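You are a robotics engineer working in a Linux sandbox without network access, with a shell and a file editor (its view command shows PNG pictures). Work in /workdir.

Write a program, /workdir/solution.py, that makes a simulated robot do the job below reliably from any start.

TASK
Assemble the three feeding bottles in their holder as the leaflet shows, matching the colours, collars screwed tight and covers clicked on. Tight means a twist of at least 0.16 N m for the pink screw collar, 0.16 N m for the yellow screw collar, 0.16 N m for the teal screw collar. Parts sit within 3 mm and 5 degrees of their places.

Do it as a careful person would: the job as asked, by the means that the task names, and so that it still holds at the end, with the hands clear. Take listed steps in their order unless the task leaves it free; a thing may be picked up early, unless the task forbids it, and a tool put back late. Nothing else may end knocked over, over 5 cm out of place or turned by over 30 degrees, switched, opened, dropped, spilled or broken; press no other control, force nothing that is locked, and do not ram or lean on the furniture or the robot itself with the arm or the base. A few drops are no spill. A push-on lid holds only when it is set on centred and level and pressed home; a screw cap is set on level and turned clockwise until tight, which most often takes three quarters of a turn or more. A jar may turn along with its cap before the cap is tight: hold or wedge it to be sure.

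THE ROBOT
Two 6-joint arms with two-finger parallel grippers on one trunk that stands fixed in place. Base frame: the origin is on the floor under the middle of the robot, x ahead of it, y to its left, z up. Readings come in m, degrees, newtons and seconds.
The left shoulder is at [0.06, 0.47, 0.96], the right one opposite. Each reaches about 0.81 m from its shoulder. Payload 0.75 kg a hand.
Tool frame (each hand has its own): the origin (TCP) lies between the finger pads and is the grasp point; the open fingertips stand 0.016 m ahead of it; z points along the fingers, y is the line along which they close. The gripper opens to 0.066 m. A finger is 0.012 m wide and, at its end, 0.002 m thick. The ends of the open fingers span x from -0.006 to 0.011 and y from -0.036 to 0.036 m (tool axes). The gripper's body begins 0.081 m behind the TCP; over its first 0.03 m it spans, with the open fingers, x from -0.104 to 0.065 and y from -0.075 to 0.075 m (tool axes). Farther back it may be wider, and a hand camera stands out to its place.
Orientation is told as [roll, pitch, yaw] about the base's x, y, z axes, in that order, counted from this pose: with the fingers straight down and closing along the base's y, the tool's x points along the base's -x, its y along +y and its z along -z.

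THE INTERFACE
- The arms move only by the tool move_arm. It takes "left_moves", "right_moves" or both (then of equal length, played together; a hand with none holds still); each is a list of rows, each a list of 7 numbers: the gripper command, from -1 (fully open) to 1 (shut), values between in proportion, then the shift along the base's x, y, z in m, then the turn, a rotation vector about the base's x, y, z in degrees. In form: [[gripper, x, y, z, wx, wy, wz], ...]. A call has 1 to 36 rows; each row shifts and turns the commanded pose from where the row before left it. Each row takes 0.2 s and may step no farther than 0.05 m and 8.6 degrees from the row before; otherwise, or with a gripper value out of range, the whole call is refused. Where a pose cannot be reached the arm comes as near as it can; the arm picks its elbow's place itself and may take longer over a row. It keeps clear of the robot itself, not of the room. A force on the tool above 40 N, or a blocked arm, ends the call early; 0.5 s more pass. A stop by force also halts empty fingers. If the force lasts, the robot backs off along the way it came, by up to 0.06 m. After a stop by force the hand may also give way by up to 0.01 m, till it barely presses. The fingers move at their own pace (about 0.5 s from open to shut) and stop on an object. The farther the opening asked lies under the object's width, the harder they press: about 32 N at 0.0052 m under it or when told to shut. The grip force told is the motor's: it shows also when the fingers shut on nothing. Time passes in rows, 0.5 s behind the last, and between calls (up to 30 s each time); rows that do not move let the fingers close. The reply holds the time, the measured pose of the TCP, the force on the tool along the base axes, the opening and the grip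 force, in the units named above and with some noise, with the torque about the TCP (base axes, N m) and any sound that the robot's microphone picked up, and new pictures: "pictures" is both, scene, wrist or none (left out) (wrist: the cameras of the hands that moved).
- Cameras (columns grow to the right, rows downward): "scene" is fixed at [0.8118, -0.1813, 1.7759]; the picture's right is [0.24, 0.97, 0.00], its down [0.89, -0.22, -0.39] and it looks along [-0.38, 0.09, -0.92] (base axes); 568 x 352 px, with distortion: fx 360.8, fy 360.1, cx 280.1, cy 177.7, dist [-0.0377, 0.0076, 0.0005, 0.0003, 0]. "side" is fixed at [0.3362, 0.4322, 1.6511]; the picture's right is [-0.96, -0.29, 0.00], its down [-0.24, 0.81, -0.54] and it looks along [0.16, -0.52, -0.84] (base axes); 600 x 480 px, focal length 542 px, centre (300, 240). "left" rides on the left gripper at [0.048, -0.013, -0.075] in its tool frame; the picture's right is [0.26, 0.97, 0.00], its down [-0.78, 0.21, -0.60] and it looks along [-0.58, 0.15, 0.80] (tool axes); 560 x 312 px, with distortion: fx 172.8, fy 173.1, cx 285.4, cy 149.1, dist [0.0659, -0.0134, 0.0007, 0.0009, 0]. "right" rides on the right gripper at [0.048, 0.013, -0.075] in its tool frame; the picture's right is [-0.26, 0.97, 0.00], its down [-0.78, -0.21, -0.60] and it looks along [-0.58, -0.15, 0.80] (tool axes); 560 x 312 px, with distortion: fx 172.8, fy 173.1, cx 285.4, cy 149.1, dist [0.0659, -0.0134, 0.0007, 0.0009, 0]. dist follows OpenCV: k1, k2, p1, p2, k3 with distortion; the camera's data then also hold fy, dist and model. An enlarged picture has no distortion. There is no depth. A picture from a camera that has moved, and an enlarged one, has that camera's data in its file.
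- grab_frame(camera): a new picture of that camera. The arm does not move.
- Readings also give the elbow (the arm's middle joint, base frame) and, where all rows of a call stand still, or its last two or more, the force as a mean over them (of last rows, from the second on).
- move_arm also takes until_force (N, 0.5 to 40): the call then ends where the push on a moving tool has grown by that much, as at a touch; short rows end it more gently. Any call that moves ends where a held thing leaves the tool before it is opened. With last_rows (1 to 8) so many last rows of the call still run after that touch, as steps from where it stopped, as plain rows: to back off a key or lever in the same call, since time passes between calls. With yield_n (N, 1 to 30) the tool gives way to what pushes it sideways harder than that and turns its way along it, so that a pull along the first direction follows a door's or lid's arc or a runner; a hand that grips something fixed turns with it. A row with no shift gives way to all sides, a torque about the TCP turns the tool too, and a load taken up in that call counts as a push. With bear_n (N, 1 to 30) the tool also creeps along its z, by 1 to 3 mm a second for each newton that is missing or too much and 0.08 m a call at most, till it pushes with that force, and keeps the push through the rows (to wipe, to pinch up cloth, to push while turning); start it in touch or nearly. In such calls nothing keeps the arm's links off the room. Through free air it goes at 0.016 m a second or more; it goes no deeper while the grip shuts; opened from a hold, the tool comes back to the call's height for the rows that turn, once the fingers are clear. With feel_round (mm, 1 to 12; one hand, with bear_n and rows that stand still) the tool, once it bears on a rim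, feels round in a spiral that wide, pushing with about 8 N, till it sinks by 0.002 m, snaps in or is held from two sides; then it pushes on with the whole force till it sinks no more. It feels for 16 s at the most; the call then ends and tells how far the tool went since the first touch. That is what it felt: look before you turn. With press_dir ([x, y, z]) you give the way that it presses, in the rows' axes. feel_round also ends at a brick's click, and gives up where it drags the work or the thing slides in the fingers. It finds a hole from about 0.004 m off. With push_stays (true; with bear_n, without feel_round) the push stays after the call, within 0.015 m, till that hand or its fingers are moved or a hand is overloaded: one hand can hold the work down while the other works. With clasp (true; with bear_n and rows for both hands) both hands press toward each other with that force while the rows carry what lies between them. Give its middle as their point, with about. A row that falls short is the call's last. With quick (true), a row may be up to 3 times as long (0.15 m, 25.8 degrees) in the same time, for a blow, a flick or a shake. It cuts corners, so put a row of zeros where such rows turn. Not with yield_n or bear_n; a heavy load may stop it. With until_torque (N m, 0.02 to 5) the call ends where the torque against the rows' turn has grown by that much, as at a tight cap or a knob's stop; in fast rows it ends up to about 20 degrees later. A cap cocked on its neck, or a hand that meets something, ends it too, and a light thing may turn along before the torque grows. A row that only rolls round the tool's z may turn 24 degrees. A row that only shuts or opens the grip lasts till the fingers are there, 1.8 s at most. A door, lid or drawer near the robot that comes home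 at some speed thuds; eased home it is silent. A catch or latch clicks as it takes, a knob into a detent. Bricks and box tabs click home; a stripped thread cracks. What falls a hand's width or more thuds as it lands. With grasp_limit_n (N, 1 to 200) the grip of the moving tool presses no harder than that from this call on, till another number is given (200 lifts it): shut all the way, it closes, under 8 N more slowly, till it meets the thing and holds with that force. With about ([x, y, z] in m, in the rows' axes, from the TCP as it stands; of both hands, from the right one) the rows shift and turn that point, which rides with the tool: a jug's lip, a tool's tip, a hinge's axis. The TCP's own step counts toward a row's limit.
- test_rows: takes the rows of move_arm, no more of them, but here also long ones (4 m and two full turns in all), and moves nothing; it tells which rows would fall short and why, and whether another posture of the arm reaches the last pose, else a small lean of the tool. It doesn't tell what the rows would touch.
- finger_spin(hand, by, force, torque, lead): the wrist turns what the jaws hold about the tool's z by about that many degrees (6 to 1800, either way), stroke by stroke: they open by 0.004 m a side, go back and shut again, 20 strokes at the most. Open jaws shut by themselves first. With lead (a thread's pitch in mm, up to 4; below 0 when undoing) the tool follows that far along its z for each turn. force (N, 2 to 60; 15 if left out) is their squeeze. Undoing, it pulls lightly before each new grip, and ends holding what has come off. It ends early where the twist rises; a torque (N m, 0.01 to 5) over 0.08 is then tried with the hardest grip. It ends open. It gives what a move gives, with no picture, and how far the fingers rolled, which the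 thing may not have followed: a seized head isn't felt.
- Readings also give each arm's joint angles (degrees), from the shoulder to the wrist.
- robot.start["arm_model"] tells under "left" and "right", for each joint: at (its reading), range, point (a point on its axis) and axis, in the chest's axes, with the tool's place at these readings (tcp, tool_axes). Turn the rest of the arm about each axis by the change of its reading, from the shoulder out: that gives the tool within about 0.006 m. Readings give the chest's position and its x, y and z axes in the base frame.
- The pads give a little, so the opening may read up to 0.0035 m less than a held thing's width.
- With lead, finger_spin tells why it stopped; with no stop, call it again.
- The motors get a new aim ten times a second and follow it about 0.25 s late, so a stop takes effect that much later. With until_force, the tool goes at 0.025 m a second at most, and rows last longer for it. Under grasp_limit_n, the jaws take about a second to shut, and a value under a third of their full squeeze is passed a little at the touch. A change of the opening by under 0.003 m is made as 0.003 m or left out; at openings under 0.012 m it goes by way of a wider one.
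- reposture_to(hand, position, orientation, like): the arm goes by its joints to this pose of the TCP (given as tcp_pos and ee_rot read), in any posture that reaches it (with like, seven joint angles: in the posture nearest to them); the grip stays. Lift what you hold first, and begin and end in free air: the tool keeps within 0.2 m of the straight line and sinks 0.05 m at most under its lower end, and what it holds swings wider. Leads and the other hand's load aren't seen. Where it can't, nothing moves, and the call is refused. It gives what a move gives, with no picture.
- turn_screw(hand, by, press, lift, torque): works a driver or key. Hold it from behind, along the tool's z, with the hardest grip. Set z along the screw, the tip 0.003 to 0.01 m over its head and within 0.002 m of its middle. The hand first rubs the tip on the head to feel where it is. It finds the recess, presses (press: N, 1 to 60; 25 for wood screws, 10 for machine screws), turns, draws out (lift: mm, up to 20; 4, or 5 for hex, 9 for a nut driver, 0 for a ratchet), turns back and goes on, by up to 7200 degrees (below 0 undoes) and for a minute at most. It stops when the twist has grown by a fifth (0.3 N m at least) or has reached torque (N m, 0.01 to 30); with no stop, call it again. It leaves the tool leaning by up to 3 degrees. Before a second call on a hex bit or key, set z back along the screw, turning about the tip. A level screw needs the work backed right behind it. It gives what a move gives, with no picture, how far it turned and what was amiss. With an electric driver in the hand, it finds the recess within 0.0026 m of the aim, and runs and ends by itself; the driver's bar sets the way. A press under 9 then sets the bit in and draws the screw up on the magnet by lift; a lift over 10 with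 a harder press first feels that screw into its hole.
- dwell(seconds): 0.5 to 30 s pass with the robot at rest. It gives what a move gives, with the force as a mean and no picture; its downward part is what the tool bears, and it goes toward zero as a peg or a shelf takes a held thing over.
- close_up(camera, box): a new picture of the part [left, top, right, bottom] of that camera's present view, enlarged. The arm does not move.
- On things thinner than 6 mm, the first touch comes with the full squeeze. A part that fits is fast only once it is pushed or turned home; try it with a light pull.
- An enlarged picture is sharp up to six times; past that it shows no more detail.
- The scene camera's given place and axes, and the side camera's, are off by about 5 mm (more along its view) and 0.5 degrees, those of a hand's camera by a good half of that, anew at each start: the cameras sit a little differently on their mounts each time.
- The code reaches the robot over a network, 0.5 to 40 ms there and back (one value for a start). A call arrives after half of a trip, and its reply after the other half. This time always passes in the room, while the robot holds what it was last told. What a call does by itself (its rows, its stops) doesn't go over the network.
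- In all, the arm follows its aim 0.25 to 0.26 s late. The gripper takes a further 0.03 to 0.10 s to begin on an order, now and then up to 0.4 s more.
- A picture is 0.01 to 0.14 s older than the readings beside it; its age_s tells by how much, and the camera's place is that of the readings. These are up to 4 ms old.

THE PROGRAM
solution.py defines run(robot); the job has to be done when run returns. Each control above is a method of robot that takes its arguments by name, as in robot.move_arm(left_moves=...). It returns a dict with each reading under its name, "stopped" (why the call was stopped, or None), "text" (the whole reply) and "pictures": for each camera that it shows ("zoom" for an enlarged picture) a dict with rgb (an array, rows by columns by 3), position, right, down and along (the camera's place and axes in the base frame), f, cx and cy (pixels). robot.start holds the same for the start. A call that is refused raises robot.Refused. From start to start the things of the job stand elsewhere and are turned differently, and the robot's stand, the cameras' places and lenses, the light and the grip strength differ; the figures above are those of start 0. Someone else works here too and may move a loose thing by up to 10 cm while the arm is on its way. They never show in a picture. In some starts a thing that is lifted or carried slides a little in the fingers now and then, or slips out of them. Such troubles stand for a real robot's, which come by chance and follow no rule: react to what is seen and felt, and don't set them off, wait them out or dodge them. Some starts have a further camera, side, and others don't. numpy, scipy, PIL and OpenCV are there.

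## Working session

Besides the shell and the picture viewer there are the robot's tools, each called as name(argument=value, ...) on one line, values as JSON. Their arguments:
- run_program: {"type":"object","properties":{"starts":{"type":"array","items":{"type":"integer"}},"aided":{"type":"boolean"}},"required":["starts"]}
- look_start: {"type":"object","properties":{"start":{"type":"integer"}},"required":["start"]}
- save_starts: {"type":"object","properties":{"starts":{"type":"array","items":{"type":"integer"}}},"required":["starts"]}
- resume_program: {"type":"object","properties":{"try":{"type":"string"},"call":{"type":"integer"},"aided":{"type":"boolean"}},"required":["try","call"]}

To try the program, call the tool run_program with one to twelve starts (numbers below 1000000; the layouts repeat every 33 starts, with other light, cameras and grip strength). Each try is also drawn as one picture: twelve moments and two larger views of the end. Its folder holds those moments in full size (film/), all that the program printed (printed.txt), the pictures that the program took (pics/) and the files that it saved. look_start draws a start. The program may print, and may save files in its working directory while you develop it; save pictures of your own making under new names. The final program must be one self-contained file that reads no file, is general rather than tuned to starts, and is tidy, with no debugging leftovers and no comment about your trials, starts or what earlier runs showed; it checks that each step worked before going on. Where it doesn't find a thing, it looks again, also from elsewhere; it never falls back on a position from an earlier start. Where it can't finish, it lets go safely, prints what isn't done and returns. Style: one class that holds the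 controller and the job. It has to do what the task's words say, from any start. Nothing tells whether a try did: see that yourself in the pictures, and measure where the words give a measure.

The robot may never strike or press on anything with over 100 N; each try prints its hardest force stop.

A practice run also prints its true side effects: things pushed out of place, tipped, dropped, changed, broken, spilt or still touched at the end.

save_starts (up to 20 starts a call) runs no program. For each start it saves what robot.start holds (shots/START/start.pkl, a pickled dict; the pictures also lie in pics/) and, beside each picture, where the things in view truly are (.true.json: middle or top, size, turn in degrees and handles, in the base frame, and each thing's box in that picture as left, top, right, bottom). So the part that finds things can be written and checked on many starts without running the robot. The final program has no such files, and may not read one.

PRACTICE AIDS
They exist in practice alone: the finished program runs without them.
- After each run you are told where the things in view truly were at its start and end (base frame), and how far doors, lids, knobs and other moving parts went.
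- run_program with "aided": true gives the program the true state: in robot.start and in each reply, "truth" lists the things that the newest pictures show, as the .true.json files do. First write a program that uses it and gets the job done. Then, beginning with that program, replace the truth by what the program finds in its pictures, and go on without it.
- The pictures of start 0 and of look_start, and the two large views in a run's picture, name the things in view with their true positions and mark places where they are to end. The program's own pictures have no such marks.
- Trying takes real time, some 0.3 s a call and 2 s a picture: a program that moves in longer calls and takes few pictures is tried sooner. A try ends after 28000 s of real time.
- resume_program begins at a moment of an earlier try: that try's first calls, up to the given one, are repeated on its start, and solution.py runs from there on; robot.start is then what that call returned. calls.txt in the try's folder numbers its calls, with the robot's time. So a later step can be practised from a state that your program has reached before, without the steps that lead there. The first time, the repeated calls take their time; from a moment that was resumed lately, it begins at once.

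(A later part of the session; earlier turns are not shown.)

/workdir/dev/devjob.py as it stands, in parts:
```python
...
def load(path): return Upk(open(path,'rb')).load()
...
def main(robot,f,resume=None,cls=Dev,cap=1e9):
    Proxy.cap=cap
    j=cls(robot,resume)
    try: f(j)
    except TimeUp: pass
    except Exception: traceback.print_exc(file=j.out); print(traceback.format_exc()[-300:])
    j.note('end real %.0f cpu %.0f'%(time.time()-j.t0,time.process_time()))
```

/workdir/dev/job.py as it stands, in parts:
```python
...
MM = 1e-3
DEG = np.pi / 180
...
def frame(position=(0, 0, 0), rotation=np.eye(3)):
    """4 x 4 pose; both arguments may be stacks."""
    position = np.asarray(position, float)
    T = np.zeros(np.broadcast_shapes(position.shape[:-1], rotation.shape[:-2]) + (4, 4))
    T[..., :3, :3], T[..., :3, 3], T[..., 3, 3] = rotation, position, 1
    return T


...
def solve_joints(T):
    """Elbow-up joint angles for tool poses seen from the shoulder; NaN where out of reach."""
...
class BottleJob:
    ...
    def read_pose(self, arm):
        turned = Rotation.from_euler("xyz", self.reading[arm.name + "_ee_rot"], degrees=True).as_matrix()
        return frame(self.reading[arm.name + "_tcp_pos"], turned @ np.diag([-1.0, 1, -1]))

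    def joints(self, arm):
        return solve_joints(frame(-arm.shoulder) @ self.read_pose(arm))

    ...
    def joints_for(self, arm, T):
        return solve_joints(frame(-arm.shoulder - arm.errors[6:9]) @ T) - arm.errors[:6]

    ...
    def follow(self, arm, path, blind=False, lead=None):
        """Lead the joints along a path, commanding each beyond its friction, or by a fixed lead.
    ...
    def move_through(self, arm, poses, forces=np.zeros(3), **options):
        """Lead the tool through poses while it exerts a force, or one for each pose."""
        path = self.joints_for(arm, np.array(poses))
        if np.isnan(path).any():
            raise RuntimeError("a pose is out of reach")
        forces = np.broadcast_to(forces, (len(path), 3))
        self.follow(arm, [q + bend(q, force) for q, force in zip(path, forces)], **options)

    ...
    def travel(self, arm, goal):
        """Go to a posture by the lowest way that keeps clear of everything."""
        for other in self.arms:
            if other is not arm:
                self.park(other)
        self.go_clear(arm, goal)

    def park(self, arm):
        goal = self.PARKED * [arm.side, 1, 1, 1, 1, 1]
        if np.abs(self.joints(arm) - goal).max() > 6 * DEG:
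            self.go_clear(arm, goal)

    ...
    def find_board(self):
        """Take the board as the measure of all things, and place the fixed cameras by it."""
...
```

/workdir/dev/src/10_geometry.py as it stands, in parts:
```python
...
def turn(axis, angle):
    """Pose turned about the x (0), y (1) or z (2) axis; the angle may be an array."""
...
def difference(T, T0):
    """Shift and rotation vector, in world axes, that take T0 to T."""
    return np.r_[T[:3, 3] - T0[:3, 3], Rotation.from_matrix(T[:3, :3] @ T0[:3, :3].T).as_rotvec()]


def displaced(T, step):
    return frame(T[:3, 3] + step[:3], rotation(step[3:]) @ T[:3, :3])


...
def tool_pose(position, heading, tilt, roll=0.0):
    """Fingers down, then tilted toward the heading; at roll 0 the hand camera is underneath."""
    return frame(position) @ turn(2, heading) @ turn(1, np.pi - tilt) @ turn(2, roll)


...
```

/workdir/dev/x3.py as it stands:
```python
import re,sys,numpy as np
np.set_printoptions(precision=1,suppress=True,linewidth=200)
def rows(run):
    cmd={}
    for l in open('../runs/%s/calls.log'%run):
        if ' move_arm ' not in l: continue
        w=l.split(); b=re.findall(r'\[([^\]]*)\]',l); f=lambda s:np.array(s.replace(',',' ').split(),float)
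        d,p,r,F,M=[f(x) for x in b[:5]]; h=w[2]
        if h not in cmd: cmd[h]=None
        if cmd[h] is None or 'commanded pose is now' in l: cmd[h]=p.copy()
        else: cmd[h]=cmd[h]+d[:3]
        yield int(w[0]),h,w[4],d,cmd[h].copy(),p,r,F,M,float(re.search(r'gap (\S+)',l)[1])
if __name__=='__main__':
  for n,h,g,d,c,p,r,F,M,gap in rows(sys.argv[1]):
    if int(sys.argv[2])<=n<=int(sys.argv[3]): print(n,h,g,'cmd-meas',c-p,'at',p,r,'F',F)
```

```bash
cd /workdir/dev; cat > x5.py <<'EOF'
from x3 import *
from job import *
np.set_printoptions(precision=2,suppress=True,linewidth=200)
def Q(h,p,r): return solve_joints(frame(-np.array([.06,.47*(1 if h=='l' else -1),.96]))@frame(p*MM,Rotation.from_euler('xyz',r,degrees=True).as_matrix()@np.diag([-1.,1,-1])))/DEG
last=None
for n,h,g,d,c,p,r,F,M,gap in rows(sys.argv[1]):
    if int(sys.argv[2])<=n<=int(sys.argv[3]):
        q=Q(h,p,r); print(n,g,'c-m',(c-p).round(),'z',p[2],'dq',q-last if last is not None else q,'F',F,'M',M); last=q
EOF
python x5.py 026_start143 576 585; grep -n "stroke " ../runs/026_start140/log.txt | head -3 | cut -c1-120;  n=$(grep "stroke " ../runs/026_start140/log.txt | head -1 | awk '{print $1}'); python x5.py 026_start140 $((n-4)) $((n+22))
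```

```text
576 g-0.73 c-m [2. 5. 6.] z 876.8 dq [ 34.54  48.52  51.66  22.06  70.86 -71.98] F [-10.5  -7.3  -0.4] M [ 0.11 -0.1  -0.03]
578 g-0.73 c-m [ 6.  6. 35.] z 878.6 dq [ 0.   -0.1  -0.1   0.14  0.01 -0.15] F [ 2.8  1.3 -3. ] M [-0.14  0.11  0.08]
579 g1.00 c-m [ 6.  6. 34.] z 880.1 dq [-0.02 -0.11 -0.06  0.05  0.04  0.02] F [-0.7 -0.8  0.2] M [-0.05  0.   -0.06]
580 g1.00 c-m [  1.  -7. -13.] z 878.9 dq [ 0.25 -0.08  0.08 -1.28  0.13 -0.2 ] F [ 4.2  4.2 17. ] M [ 0.17  0.26 -0.01]
581 g1.00 c-m [ -6.   2. -15.] z 884.2 dq [ 15.4    2.38  -4.91 -45.14   5.03 141.28] F [-2.5 -6.5 10.3] M [ 0.39 -0.21  0.14]
582 g1.00 c-m [3. 0. 9.] z 896.3 dq [  0.65   4.51 -10.78  -0.79   8.26  -3.02] F [ -8.6 -10.3  -2.2] M [0.22 0.02 0.03]
583 g-0.67 c-m [2. 1. 8.] z 898.2 dq [ 0.02  0.07 -0.36 -0.47  0.34 -0.11] F [-4.5 -4.6 -0.3] M [0.   0.05 0.  ]
584 g-0.67 c-m [ 4. -4.  5.] z 901.1 dq [ -0.49  -8.71  16.61  -0.73 -14.59   4.59] F [2.4 7.1 9.9] M [-0.32  0.25 -0.12]
585 g-0.67 c-m [0. 0. 0.] z 875.8 dq [ -15.22   -2.95    9.4    45.77  -11.43 -127.78] F [ 6.3  4.1 -0.8] M [-0.06  0.13  0.07]
232: 359   474  stroke 0.000 105.000 [-0.2  4.6  1.   2.2  0.6 -1.3] [-2.3, -2.3, 12.8] [0.17]
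235: 369   488  stroke 0.000 105.000 [-1.9  6.6  0.2  2.4  0.8 -0.5] [-4.1, -0.8, 13.8] [0.17]
238: 379   502  stroke 0.000 105.000 [-0.7  2.   0.7  2.3  0.6 -1.3] [-4.5, -2.1, 15.0] [0.1]
355 g-0.73 c-m [ 2. -2. 29.] z 884.0 dq [-53.97  51.13  49.6   35.51  66.91 -71.44] F [  7.3 -11.5  -1.2] M [0.07 0.08 0.1 ]
356 g-0.73 c-m [ 3. -2. 20.] z 877.8 dq [-0.01 -0.02  1.24  0.33 -0.74 -0.13] F [ 5.4 -6.8  0.1] M [0.03 0.1  0.12]
357 g1.00 c-m [ 3. -1. 20.] z 878.2 dq [-0.07 -0.02  0.01  0.13  0.06 -0.03] F [-1.6  2.7 -0.2] M [-0.3  -0.19 -0.1 ]
358 g1.00 c-m [-13.  -0. -24.] z 877.8 dq [ 0.48 -0.3  -0.05 -2.15  0.19  0.15] F [ 8.2 -4.7 17. ] M [ 0.33 -0.29  0.  ]
359 g1.00 c-m [ -1.  10. -24.] z 873.6 dq [ 19.29   0.22  -0.77 -64.09   1.03 146.21] F [-2.3 -2.3 12.8] M [-0.31 -0.69  0.17]
360 g1.00 c-m [ 2. -3. 14.] z 877.3 dq [ 0.43  1.85 -4.31 -0.07  4.22 -1.54] F [-6.1  3.2 -2.4] M [-0.22 -0.46  0.1 ]
361 g-0.67 c-m [ 3. -3. 11.] z 880.4 dq [ 0.08  0.03 -0.53 -0.46  1.04 -0.54] F [-8.5  5.9 -1.8] M [ 0.02 -0.14  0.1 ]
362 g-0.67 c-m [ 3. -4. 28.] z 873.5 dq [-0.46 -2.54  7.03 -2.06 -8.5   2.35] F [10.7 -7.3 -0.4] M [ 0.13  0.1  -0.13]
363 g-0.67 c-m [ 1. -2.  8.] z 871.8 dq [ -20.2     4.3    -6.98   69.13    6.83 -143.75] F [-6.3 10.   1.1] M [-0.12  0.03 -0.05]
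365 g-0.67 c-m [ 2.  1. 31.] z 886.5 dq [ 0.12 -1.85  0.68 -0.9  -1.47 -2.34] F [  6.6 -10.9   0.2] M [0.16 0.04 0.04]
366 g-0.67 c-m [ 3. -1. 30.] z 881.3 dq [ 0.15 -2.15  5.15  0.61 -2.83 -1.16] F [  6.2 -11.8  -1.8] M [0.1  0.12 0.05]
367 g1.00 c-m [ 3. -1. 30.] z 881.4 dq [ 0.04 -0.28  0.54  0.08 -0.49 -0.23] F [ 6.  -9.7  0. ] M [0.05 0.12 0.11]
368 g1.00 c-m [-12.   2. -25.] z 880.5 dq [ 0.34 -0.82  0.98 -2.24 -0.55 -0.78] F [ 7.7 -4.5 18.4] M [ 0.09 -0.24 -0.01]
369 g1.00 c-m [ -1.  10. -25.] z 876.0 dq [ 19.39   0.65  -1.58 -63.8    1.32 146.41] F [-4.1 -0.8 13.8] M [-0.26 -0.46  0.17]
370 g1.00 c-m [ 2. -3. 14.] z 877.2 dq [ 0.42  0.75 -1.69 -0.23  2.44 -0.25] F [-4.4  0.9 -1.8] M [-0.2  -0.88  0.15]
371 g-0.67 c-m [ 4. -3. 14.] z 877.5 dq [ 0.03  0.01 -0.04 -0.25  0.63 -1.19] F [-1.1  0.7  0. ] M [ 0.01 -0.12  0.02]
372 g-0.67 c-m [ 3. -6. 29.] z 874.2 dq [-0.4  -0.54  2.5  -2.04 -4.96  2.87] F [10.7 -7.5 -0.4] M [ 0.09  0.09 -0.09]
373 g-0.67 c-m [ 3. -3.  7.] z 872.6 dq [ -20.54    4.     -6.08   69.33    6.04 -144.07] F [-6.  10.  -0.2] M [-0.12  0.01 -0.06]
375 g-0.67 c-m [ 5. -2. 28.] z 888.0 dq [ 0.58 -3.1   2.88 -1.   -2.92 -2.58] F [  6.4 -10.5  -0.8] M [0.12 0.02 0.04]
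376 g-0.67 c-m [ 7. -2. 29.] z 879.3 dq [ 0.23 -0.31  2.09 -0.19 -1.81  0.14] F [  7.1 -10.3  -1. ] M [0.08 0.1  0.11]
377 g1.00 c-m [ 6. -2. 28.] z 879.8 dq [ 0.01 -0.06  0.05  0.1  -0.03 -0.03] F [  6.1 -10.1  -0.3] M [0.03 0.07 0.04]
378 g1.00 c-m [-10.  -1. -28.] z 879.6 dq [ 0.31 -0.79  0.93 -1.83 -0.37 -0.15] F [ 9.6 -7.7 17.9] M [ 0.27 -0.25  0.01]
379 g1.00 c-m [  2.  12. -27.] z 874.9 dq [ 19.01   1.08  -2.46 -63.7    1.92 145.4 ] F [-4.5 -2.1 15. ] M [-0.19 -0.41  0.1 ]
380 g1.00 c-m [ 1. -3.  6.] z 882.7 dq [ 0.59  2.09 -5.48 -0.16  4.85 -1.8 ] F [-9.5  6.6 -1. ] M [-0.08 -0.29  0.12]
381 g-0.67 c-m [ 1. -3.  7.] z 881.7 dq [-0.03 -0.09  0.36 -0.01 -0.35 -0.23] F [-4.1  3.4  0.4] M [-0.02 -0.17  0.05]
```

```bash
cd /workdir; cat > solution.py <<'EOF'
import sys
sys.path.insert(0,'/workdir/dev')
from devjob import *
class X(Dev):
    LOG=[]
    def command(s,arm,rows,**o):
        r=super().command(arm,rows,**o); s.LOG.append((arm.name,np.array(rows),s.read_pose(arm),s.joints(arm),s.reading['time_s'],s.reading[arm.name+'_ft_force'],r,getattr(s,'tag','')))
        return r
def f(j):
    start={a.name:j.read_pose(a) for a in j.arms}
    for a in j.arms: j.park(a)
    j.find_board()
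    for a in j.arms:
        for r,z,tilt in ((.35,.22,10),(.5,.2,20),(.6,.2,35),(.68,.2,50),(.45,.3,60),(.56,.17,5)):
            az=-a.side*.75; P=np.array([a.shoulder[0]+r*np.cos(az),a.shoulder[1]+r*np.sin(az),.75+z])
            T=tool_pose(P,az,tilt*DEG); q=j.joints_for(a,T)
            if np.isnan(q).any() or q[2]<25*DEG: continue
            j.tag='travel'; j.travel(a,q)
            for sign in (1,-1):
                j.tag='pre'; j.follow(a,[q-sign*np.array([1,3,2,2,2,2])*DEG]*2); j.tag='edge%d'%sign; j.follow(a,[q-sign*.5*DEG,q,q])
            if tilt in (20,35):
                for a0,a1 in ((0,50),(50,-50),(-50,0)):
                    j.tag='turn'; j.move_through(a,[frame(P)@turn(2,x*DEG)@frame(-P)@T for x in np.linspace(a0,a1,14)[1:]])
    pickle.dump((start,j.LOG),open('log.pkl','wb'))
def run(robot): main(robot,f,cls=X)
EOF
```

```text
(no output)
```

run_program(starts=[143,139,140])

```text
start 143: the program ran to its end; ended at 140 s after 77 calls; force stops 0; side effects: none; picture: runs/027_start143/film.png
truly, at the start (base frame, m): pink feeding bottle middle [0.519, 0.234, 0.805], turned 28.0 degrees; blue vent tube middle [0.361, 0.34, 0.757], turned 153.0 degrees; silicone teat middle [0.337, -0.215, 0.773], turned 26.0 degrees; yellow feeding bottle middle [0.448, 0.338, 0.805], turned -152.0 degrees; blue vent tube middle [0.326, 0.226, 0.758], turned 118.0 degrees; silicone teat middle [0.602, -0.328, 0.773], turned 174.0 degrees; teal feeding bottle middle [0.594, 0.341, 0.805], turned -106.0 degrees; blue vent tube middle [0.521, 0.364, 0.783], turned -148.0 degrees; silicone teat middle [0.432, -0.177, 0.773], turned -128.0 degrees; pink screw collar middle [0.632, -0.16, 0.763], turned -85.0 degrees; pink teat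 cover middle [0.524, -0.162, 0.776], turned -176.0 degrees; yellow screw collar middle [0.376, -0.086, 0.763], turned 157.0 degrees; yellow teat cover middle [0.53, -0.285, 0.776], turned -38.0 degrees; teal screw collar middle [0.363, -0.286, 0.763], turned 43.0 degrees; teal teat cover middle [0.612, -0.239, 0.776], turned 25.0 degrees; bottle holder middle [0.51, 0.005, 0.768], turned -90.0 degrees
truly, at the end (base frame, m): pink feeding bottle middle [0.519, 0.234, 0.805], turned 28.0 degrees; blue vent tube middle [0.361, 0.34, 0.757], turned 153.0 degrees; silicone teat middle [0.337, -0.215, 0.773], turned 26.0 degrees; yellow feeding bottle middle [0.448, 0.338, 0.805], turned -152.0 degrees; blue vent tube middle [0.326, 0.226, 0.758], turned 118.0 degrees; silicone teat middle [0.602, -0.328, 0.773], turned 174.0 degrees; teal feeding bottle middle [0.594, 0.341, 0.805], turned -106.0 degrees; blue vent tube middle [0.521, 0.364, 0.783], turned -148.0 degrees; silicone teat middle [0.432, -0.177, 0.773], turned -128.0 degrees; pink screw collar middle [0.632, -0.16, 0.763], turned -85.0 degrees; pink teat cover middle [0.524, -0.162, 0.776], turned -176.0 degrees; yellow screw collar middle [0.376, -0.086, 0.763], turned 157.0 degrees; yellow teat cover middle [0.53, -0.285, 0.776], turned -38.0 degrees; teal screw collar middle [0.363, -0.286, 0.763], turned 43.0 degrees; teal teat cover middle [0.612, -0.239, 0.776], turned 25.0 degrees; bottle holder middle [0.51, 0.005, 0.768], turned -90.0 degrees

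start 139: the program ran to its end; ended at 141 s after 77 calls; force stops 0; side effects: none; picture: runs/027_start139/film.png
truly, at the start (base frame, m): pink feeding bottle middle [0.508, 0.29, 0.805], turned -23.0 degrees; blue vent tube middle [0.61, 0.226, 0.764], turned 123.0 degrees; silicone teat middle [0.494, -0.206, 0.773], turned -81.0 degrees; yellow feeding bottle middle [0.451, 0.175, 0.805], turned 46.0 degrees; blue vent tube middle [0.453, 0.055, 0.764], turned -157.0 degrees; silicone teat middle [0.635, -0.214, 0.773], turned -90.0 degrees; teal feeding bottle middle [0.598, 0.297, 0.805], turned 176.0 degrees; blue vent tube middle [0.719, 0.272, 0.764], turned -146.0 degrees; silicone teat middle [0.678, -0.351, 0.773], turned -157.0 degrees; pink screw collar middle [0.462, -0.37, 0.763], turned 84.0 degrees; pink teat cover middle [0.722, -0.26, 0.776], turned 34.0 degrees; yellow screw collar middle [0.476, -0.023, 0.763], turned 130.0 degrees; yellow teat cover middle [0.445, -0.291, 0.776], turned 159.0 degrees; teal screw collar middle [0.461, -0.12, 0.763], turned 116.0 degrees; teal teat cover middle [0.614, -0.286, 0.776], turned -93.0 degrees; bottle work board middle [0.585, -0.045, 0.767], turned -90.0 degrees
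truly, at the end (base frame, m): pink feeding bottle middle [0.508, 0.29, 0.805], turned -23.0 degrees; blue vent tube middle [0.61, 0.226, 0.764], turned 123.0 degrees; silicone teat middle [0.494, -0.206, 0.773], turned -81.0 degrees; yellow feeding bottle middle [0.451, 0.175, 0.805], turned 46.0 degrees; blue vent tube middle [0.453, 0.055, 0.764], turned -157.0 degrees; silicone teat middle [0.635, -0.214, 0.773], turned -90.0 degrees; teal feeding bottle middle [0.598, 0.297, 0.805], turned 176.0 degrees; blue vent tube middle [0.719, 0.272, 0.764], turned -146.0 degrees; silicone teat middle [0.678, -0.351, 0.773], turned -157.0 degrees; pink screw collar middle [0.462, -0.37, 0.763], turned 84.0 degrees; pink teat cover middle [0.722, -0.26, 0.776], turned 34.0 degrees; yellow screw collar middle [0.476, -0.023, 0.763], turned 130.0 degrees; yellow teat cover middle [0.445, -0.291, 0.776], turned 159.0 degrees; teal screw collar middle [0.461, -0.12, 0.763], turned 116.0 degrees; teal teat cover middle [0.614, -0.286, 0.776], turned -93.0 degrees; bottle holder middle [0.61, -0.045, 0.768], turned -90.0 degrees

start 140: the program ran to its end; ended at 140 s after 77 calls; force stops 0; side effects: none; picture: runs/027_start140/film.png
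truly, at the start (base frame, m): pink feeding bottle middle [0.49, 0.123, 0.805], turned -72.0 degrees; blue vent tube middle [0.374, 0.247, 0.764], turned -96.0 degrees; silicone teat middle [0.337, -0.267, 0.773], turned -149.0 degrees; yellow feeding bottle middle [0.362, 0.152, 0.805], turned -144.0 degrees; blue vent tube middle [0.515, 0.234, 0.764], turned -99.0 degrees; silicone teat middle [0.424, -0.2, 0.773], turned -150.0 degrees; teal feeding bottle middle [0.386, -0.021, 0.805], turned -16.0 degrees; blue vent tube middle [0.654, 0.254, 0.783], turned 33.0 degrees; silicone teat middle [0.627, -0.394, 0.773], turned -126.0 degrees; pink screw collar middle [0.51, -0.367, 0.763], turned -90.0 degrees; pink teat cover middle [0.595, -0.29, 0.776], turned -90.0 degrees; yellow screw collar middle [0.599, -0.208, 0.763], turned -140.0 degrees; yellow teat cover middle [0.425, -0.275, 0.776], turned 134.0 degrees; teal screw collar middle [0.531, -0.297, 0.763], turned 100.0 degrees; teal teat cover middle [0.349, -0.35, 0.776], turned 99.0 degrees; bottle work board middle [0.485, -0.045, 0.767], turned -90.0 degrees
truly, at the end (base frame, m): pink feeding bottle middle [0.49, 0.123, 0.805], turned -72.0 degrees; blue vent tube middle [0.374, 0.247, 0.764], turned -96.0 degrees; silicone teat middle [0.337, -0.267, 0.773], turned -149.0 degrees; yellow feeding bottle middle [0.362, 0.152, 0.805], turned -144.0 degrees; blue vent tube middle [0.515, 0.234, 0.764], turned -99.0 degrees; silicone teat middle [0.424, -0.2, 0.773], turned -150.0 degrees; teal feeding bottle middle [0.386, -0.021, 0.805], turned -16.0 degrees; blue vent tube middle [0.654, 0.254, 0.783], turned 33.0 degrees; silicone teat middle [0.627, -0.394, 0.773], turned -126.0 degrees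; pink screw collar middle [0.51, -0.367, 0.763], turned -90.0 degrees; pink teat cover middle [0.595, -0.29, 0.776], turned -90.0 degrees; yellow screw collar middle [0.599, -0.208, 0.763], turned -140.0 degrees; yellow teat cover middle [0.425, -0.275, 0.776], turned 134.0 degrees; teal screw collar middle [0.531, -0.297, 0.763], turned 100.0 degrees; teal teat cover middle [0.349, -0.35, 0.776], turned 99.0 degrees; bottle holder middle [0.51, -0.045, 0.768], turned -90.0 degrees
```

```bash
cd /workdir/dev; cat > x6.py <<'EOF'
from devjob import *
import sys
np.set_printoptions(precision=2,suppress=True,linewidth=200)
def data(run,h):
    start,L=pickle.load(open('../runs/%s/log.pkl'%run,'rb')); aim=start[h].copy(); sh=np.array([.06,.47*(1 if h=='left' else -1),.96]); out=[]
    for name,rows,T,q,t,F,stop,tag in L:
        if name!=h: continue
        for r in rows: aim=displaced(aim,np.r_[r[1:4],r[4:]*DEG])
        out.append((tag,q,aim.copy(),T,t))
    return start[h],sh,out
if __name__=='__main__':
  for run,h in (('027_start143','left'),('027_start139','right')):
    s,sh,out=data(run,h); print(run,h,'start rot',Rotation.from_matrix(s[:3,:3]@np.diag([-1,1,-1])).as_rotvec()/DEG,s[:3,3]*1e3,solve_joints(frame(-sh)@s)/DEG)
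    for tag,q,aim,T,t in out:
        if tag.startswith(('edge','turn')): print('%7s'%tag,(q/DEG).round(),'cart',difference(aim,T)/np.repeat([MM,DEG],3),'jt',(solve_joints(frame(-sh)@aim)-q)/DEG)
EOF
python x6.py
```

```text
027_start143 left start rot [ 0.4  0.3 -0. ] [ 299.9  189.8 1095.6] [-49.45   2.51  80.11   0.03  97.87 -49.44]
  edge1 [-43.  -6. 114.  -0.  61.   0.] cart [ 0.7   2.25 -7.83  1.58  0.24  0.16] jt [-0.25  1.02  0.28  1.2  -0.05 -0.81]
 edge-1 [-43.  -5. 114.   0.  62.   0.] cart [ 1.94 -2.64  8.25 -1.   -2.02  0.37] jt [-0.55 -1.19 -0.07  0.91 -0.88 -1.24]
  edge1 [-43.  17.  91.   0.  52.  -1.] cart [ 1.84  4.07 -4.86  1.12 -0.02  0.37] jt [ 0.14  0.42  0.17  1.09  0.18 -0.6 ]
 edge-1 [-43.  17.  90.   1.  53.  -1.] cart [ 2.51 -3.51 17.13 -1.34 -2.18  0.34] jt [-0.39 -1.48 -0.58  0.95 -0.44 -1.08]
   turn [-50.  23.  83.  20.  66. -63.] cart [ 2.01 -3.15 -0.67  0.1   0.29  0.51] jt [-0.03  1.   -1.53 -0.21  0.91 -0.2 ]
   turn [-36.  24.  81. -20.  68.  62.] cart [ 3.94 -1.69 -0.8   0.19 -1.2   0.17] jt [-0.24  0.25 -0.32  0.86 -0.94 -0.34]
   turn [-43.  18.  90.   1.  53.  -0.] cart [ 0.5  -2.38 15.55 -0.66 -1.92  0.58] jt [-0.64 -1.44 -0.47  1.51  0.12 -1.75]
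  edge1 [-43.  28.  77.  -0.  39.   0.] cart [-0.23  0.91 -5.67  0.92 -0.06  0.56] jt [-0.31  0.43  0.17  1.73  0.   -1.65]
 edge-1 [-43.  29.  77.   1.  40.  -0.] cart [ 2.51 -4.38 29.07 -1.95 -2.42  0.47] jt [-0.37 -1.93 -1.25  1.06  0.1  -1.35]
   turn [-53.  40.  58.  34.  67. -69.] cart [ 1.42 -2.6   1.99 -0.01  0.02  0.66] jt [-0.11  1.02 -2.23 -0.13  1.44  0.06]
   turn [-33.  41.  55. -33.  70.  66.] cart [ 2.96 -1.53  2.48 -0.12 -1.15  0.25] jt [-0.15 -0.09 -0.32  0.5  -0.76 -0.05]
   turn [-43.  29.  76.   2.  41.  -0.] cart [-0.19 -1.03 24.26 -0.91 -2.14  0.61] jt [-0.52 -2.08 -0.41  2.    0.38 -1.95]
  edge1 [-43.  39.  66.  -1.  25.   1.] cart [ 2.84 -1.03 -0.58  0.61 -0.07  0.83] jt [-0.23  0.79 -1.5   2.62  1.09 -2.66]
 edge-1 [-43.  40.  63.  -0.  26.   0.] cart [ 0.24 -2.79 36.16 -1.98 -2.45  0.77] jt [-0.48 -2.45 -0.96  2.49  0.29 -2.83]
  edge1 [-43. -12. 124.  -4.   7.   4.] cart [ 0.92 -0.48 -6.3   0.69  0.21  0.75] jt [ -0.55   0.74   0.18  10.79  -0.26 -11.03]
 edge-1 [-42. -10. 124.  -3.   7.   3.] cart [-0.63 -2.42 15.93 -1.06 -1.84  0.59] jt [ -0.99  -1.21  -0.78  12.98   0.01 -13.26]
  edge1 [-43.  41.  55.   0.  80.  -0.] cart [ 1.68  1.23 -0.95  0.65 -0.54  0.04] jt [-0.09  0.18 -0.14  0.86  0.01 -0.22]
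 edge-1 [-43.  42.  52.   0.  81.  -0.] cart [ 1.6  -3.66 26.14 -1.55 -2.76  0.15] jt [-0.45 -2.37 -0.48  0.84 -0.21 -0.65]
027_start139 right start rot [ 1.4   1.5  -0.12] [ 330.5 -711.5  992.2] [-41.78   3.21  99.13   0.05  79.71 -41.68]
  edge1 [ 43.  -6. 114.  -0.  61.   0.] cart [-1.28  1.05 -6.39  0.05  1.36  0.01] jt [-0.3   0.94  0.13  1.15 -0.1  -0.68]
 edge-1 [ 43.  -5. 115.  -0.  61.   0.] cart [ 3.3   3.9  10.64  2.12 -1.24  0.2 ] jt [-0.36 -1.1  -0.64  0.92 -0.61 -0.88]
  edge1 [43. 16. 91. -0. 52.  0.] cart [-1.7   1.54 -5.08  0.14  1.18  0.46] jt [-0.16  0.69 -0.2   1.35  0.28 -1.09]
 edge-1 [43. 18. 90.  0. 53. -0.] cart [ 3.77  3.71 21.85  2.49 -1.78  0.2 ] jt [-0.28 -1.79 -0.92  0.94 -0.27 -0.8 ]
   turn [ 36.  23.  82.  20.  66. -63.] cart [2.44 2.4  0.96 0.   0.14 0.37] jt [ 0.01  0.78 -1.43  0.03  0.84 -0.1 ]
   turn [ 50.  24.  81. -20.  68.  62.] cart [ 1.29  3.81  1.35  1.11  0.02 -0.04] jt [-0.11  0.15 -0.57  0.73 -0.48 -0.1 ]
   turn [43. 18. 89.  1. 54. -0.] cart [ 0.62  0.68 15.51  1.93 -0.85  0.34] jt [-0.41 -1.65 -0.13  1.32 -0.12 -1.19]
  edge1 [43. 28. 78. -0. 39.  0.] cart [-0.58  0.7  -3.31  0.07  1.14  0.25] jt [-0.23  0.58 -0.62  1.52  0.83 -1.09]
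 edge-1 [43. 29. 76. -0. 40.  0.] cart [ 2.51  2.01 29.33  2.45 -1.94  0.57] jt [-0.32 -2.23 -0.81  1.4  -0.04 -1.51]
   turn [ 33.  40.  57.  34.  68. -68.] cart [ 1.04  1.7   4.34  0.18 -0.32  0.69] jt [ 0.03  0.43 -1.56 -0.06  0.99 -0.11]
   turn [ 53.  41.  55. -33.  71.  66.] cart [ 1.28  2.09  3.21  1.29 -0.26 -0.02] jt [-0.15 -0.3  -0.07  0.45 -0.79  0.3 ]
   turn [42. 29. 76.  2. 41. -1.] cart [-0.09 -0.24 23.59  1.83 -1.04  0.54] jt [-0.36 -2.09 -0.34  1.59  0.48 -1.54]
  edge1 [43. 39. 66. -1. 24.  1.] cart [-3.1   1.12 -2.5   0.2   1.06  0.68] jt [-0.09  0.06  0.04  2.73  0.54 -2.3 ]
 edge-1 [43. 40. 64.  1. 26. -1.] cart [ 2.97  1.23 37.46  2.4  -2.46  0.66] jt [-0.34 -2.41 -1.16  1.88  0.16 -2.24]
  edge1 [ 44. -12. 125.  -7.   6.   8.] cart [-0.47 -0.07 -5.8  -0.43  1.03  0.9 ] jt [ -0.66   0.5    0.05  13.38   0.49 -13.71]
 edge-1 [ 43. -11. 124.   3.   7.  -3.] cart [ 1.94  0.23 16.33  1.7  -1.39  0.42] jt [-0.61 -1.15 -0.87  8.22 -0.02 -8.4 ]
  edge1 [43. 41. 54. -0. 80.  0.] cart [-4.04  1.4  -1.88  0.14  0.99  0.13] jt [ 0.11  0.13  0.09  0.79  0.41 -0.09]
 edge-1 [43. 42. 53.  0. 81.  0.] cart [ 4.03  2.09 27.45  2.81 -2.06  0.13] jt [-0.38 -2.49 -0.51  0.72 -0.41 -0.55]
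```

```bash
cd /workdir/dev; ls; wc src/*
```

```text
__pycache__
ba.py
ba2.py
build.py
cal1.pkl
cl.sh
colours.py
devjob.py
downs.py
e1.py
e2.py
e3.py
e4.py
e5.py
e6.py
final.py
fitcol.py
hk.py
job.py
kin.py
lg.sh
models.py
mon.sh
montage.py
mv.py
plotlay.py
r1.py
rect.py
rp.py
rp2.py
s1.py
s2.py
s3.py
s4.py
s5.py
solution_025.py
src
src_0031
src_0320
src_0345
src_0510
src_0640
stub.sh
sub.py
t1.py
t10.py
t2.py
t3.py
t4.py
t5.py
t6.py
t7.py
t8.py
t9.py
truth.py
u1.py
u10.py
u2.py
u3.py
u4.py
u5.py
u6.py
u7.py
u8.py
u9.py
v
vis.py
w1.py
w2.py
w3.py
w4.py
w5.py
w6.py
x1.py
x2.py
x3.py
x4.py
x5.py
x6.py
   121    586   4241 src/10_geometry.py
    60    484   3721 src/20_colours.py
   122    893   6778 src/30_shapes.py
   567   3908  30573 src/40_vision.py
   137   1376   8676 src/50_hand.py
   407   2505  22195 src/60_job.py
   202   1389  12386 src/70_plan.py
   489   2900  26916 src/80_act.py
  2105  14041 115486 total
```

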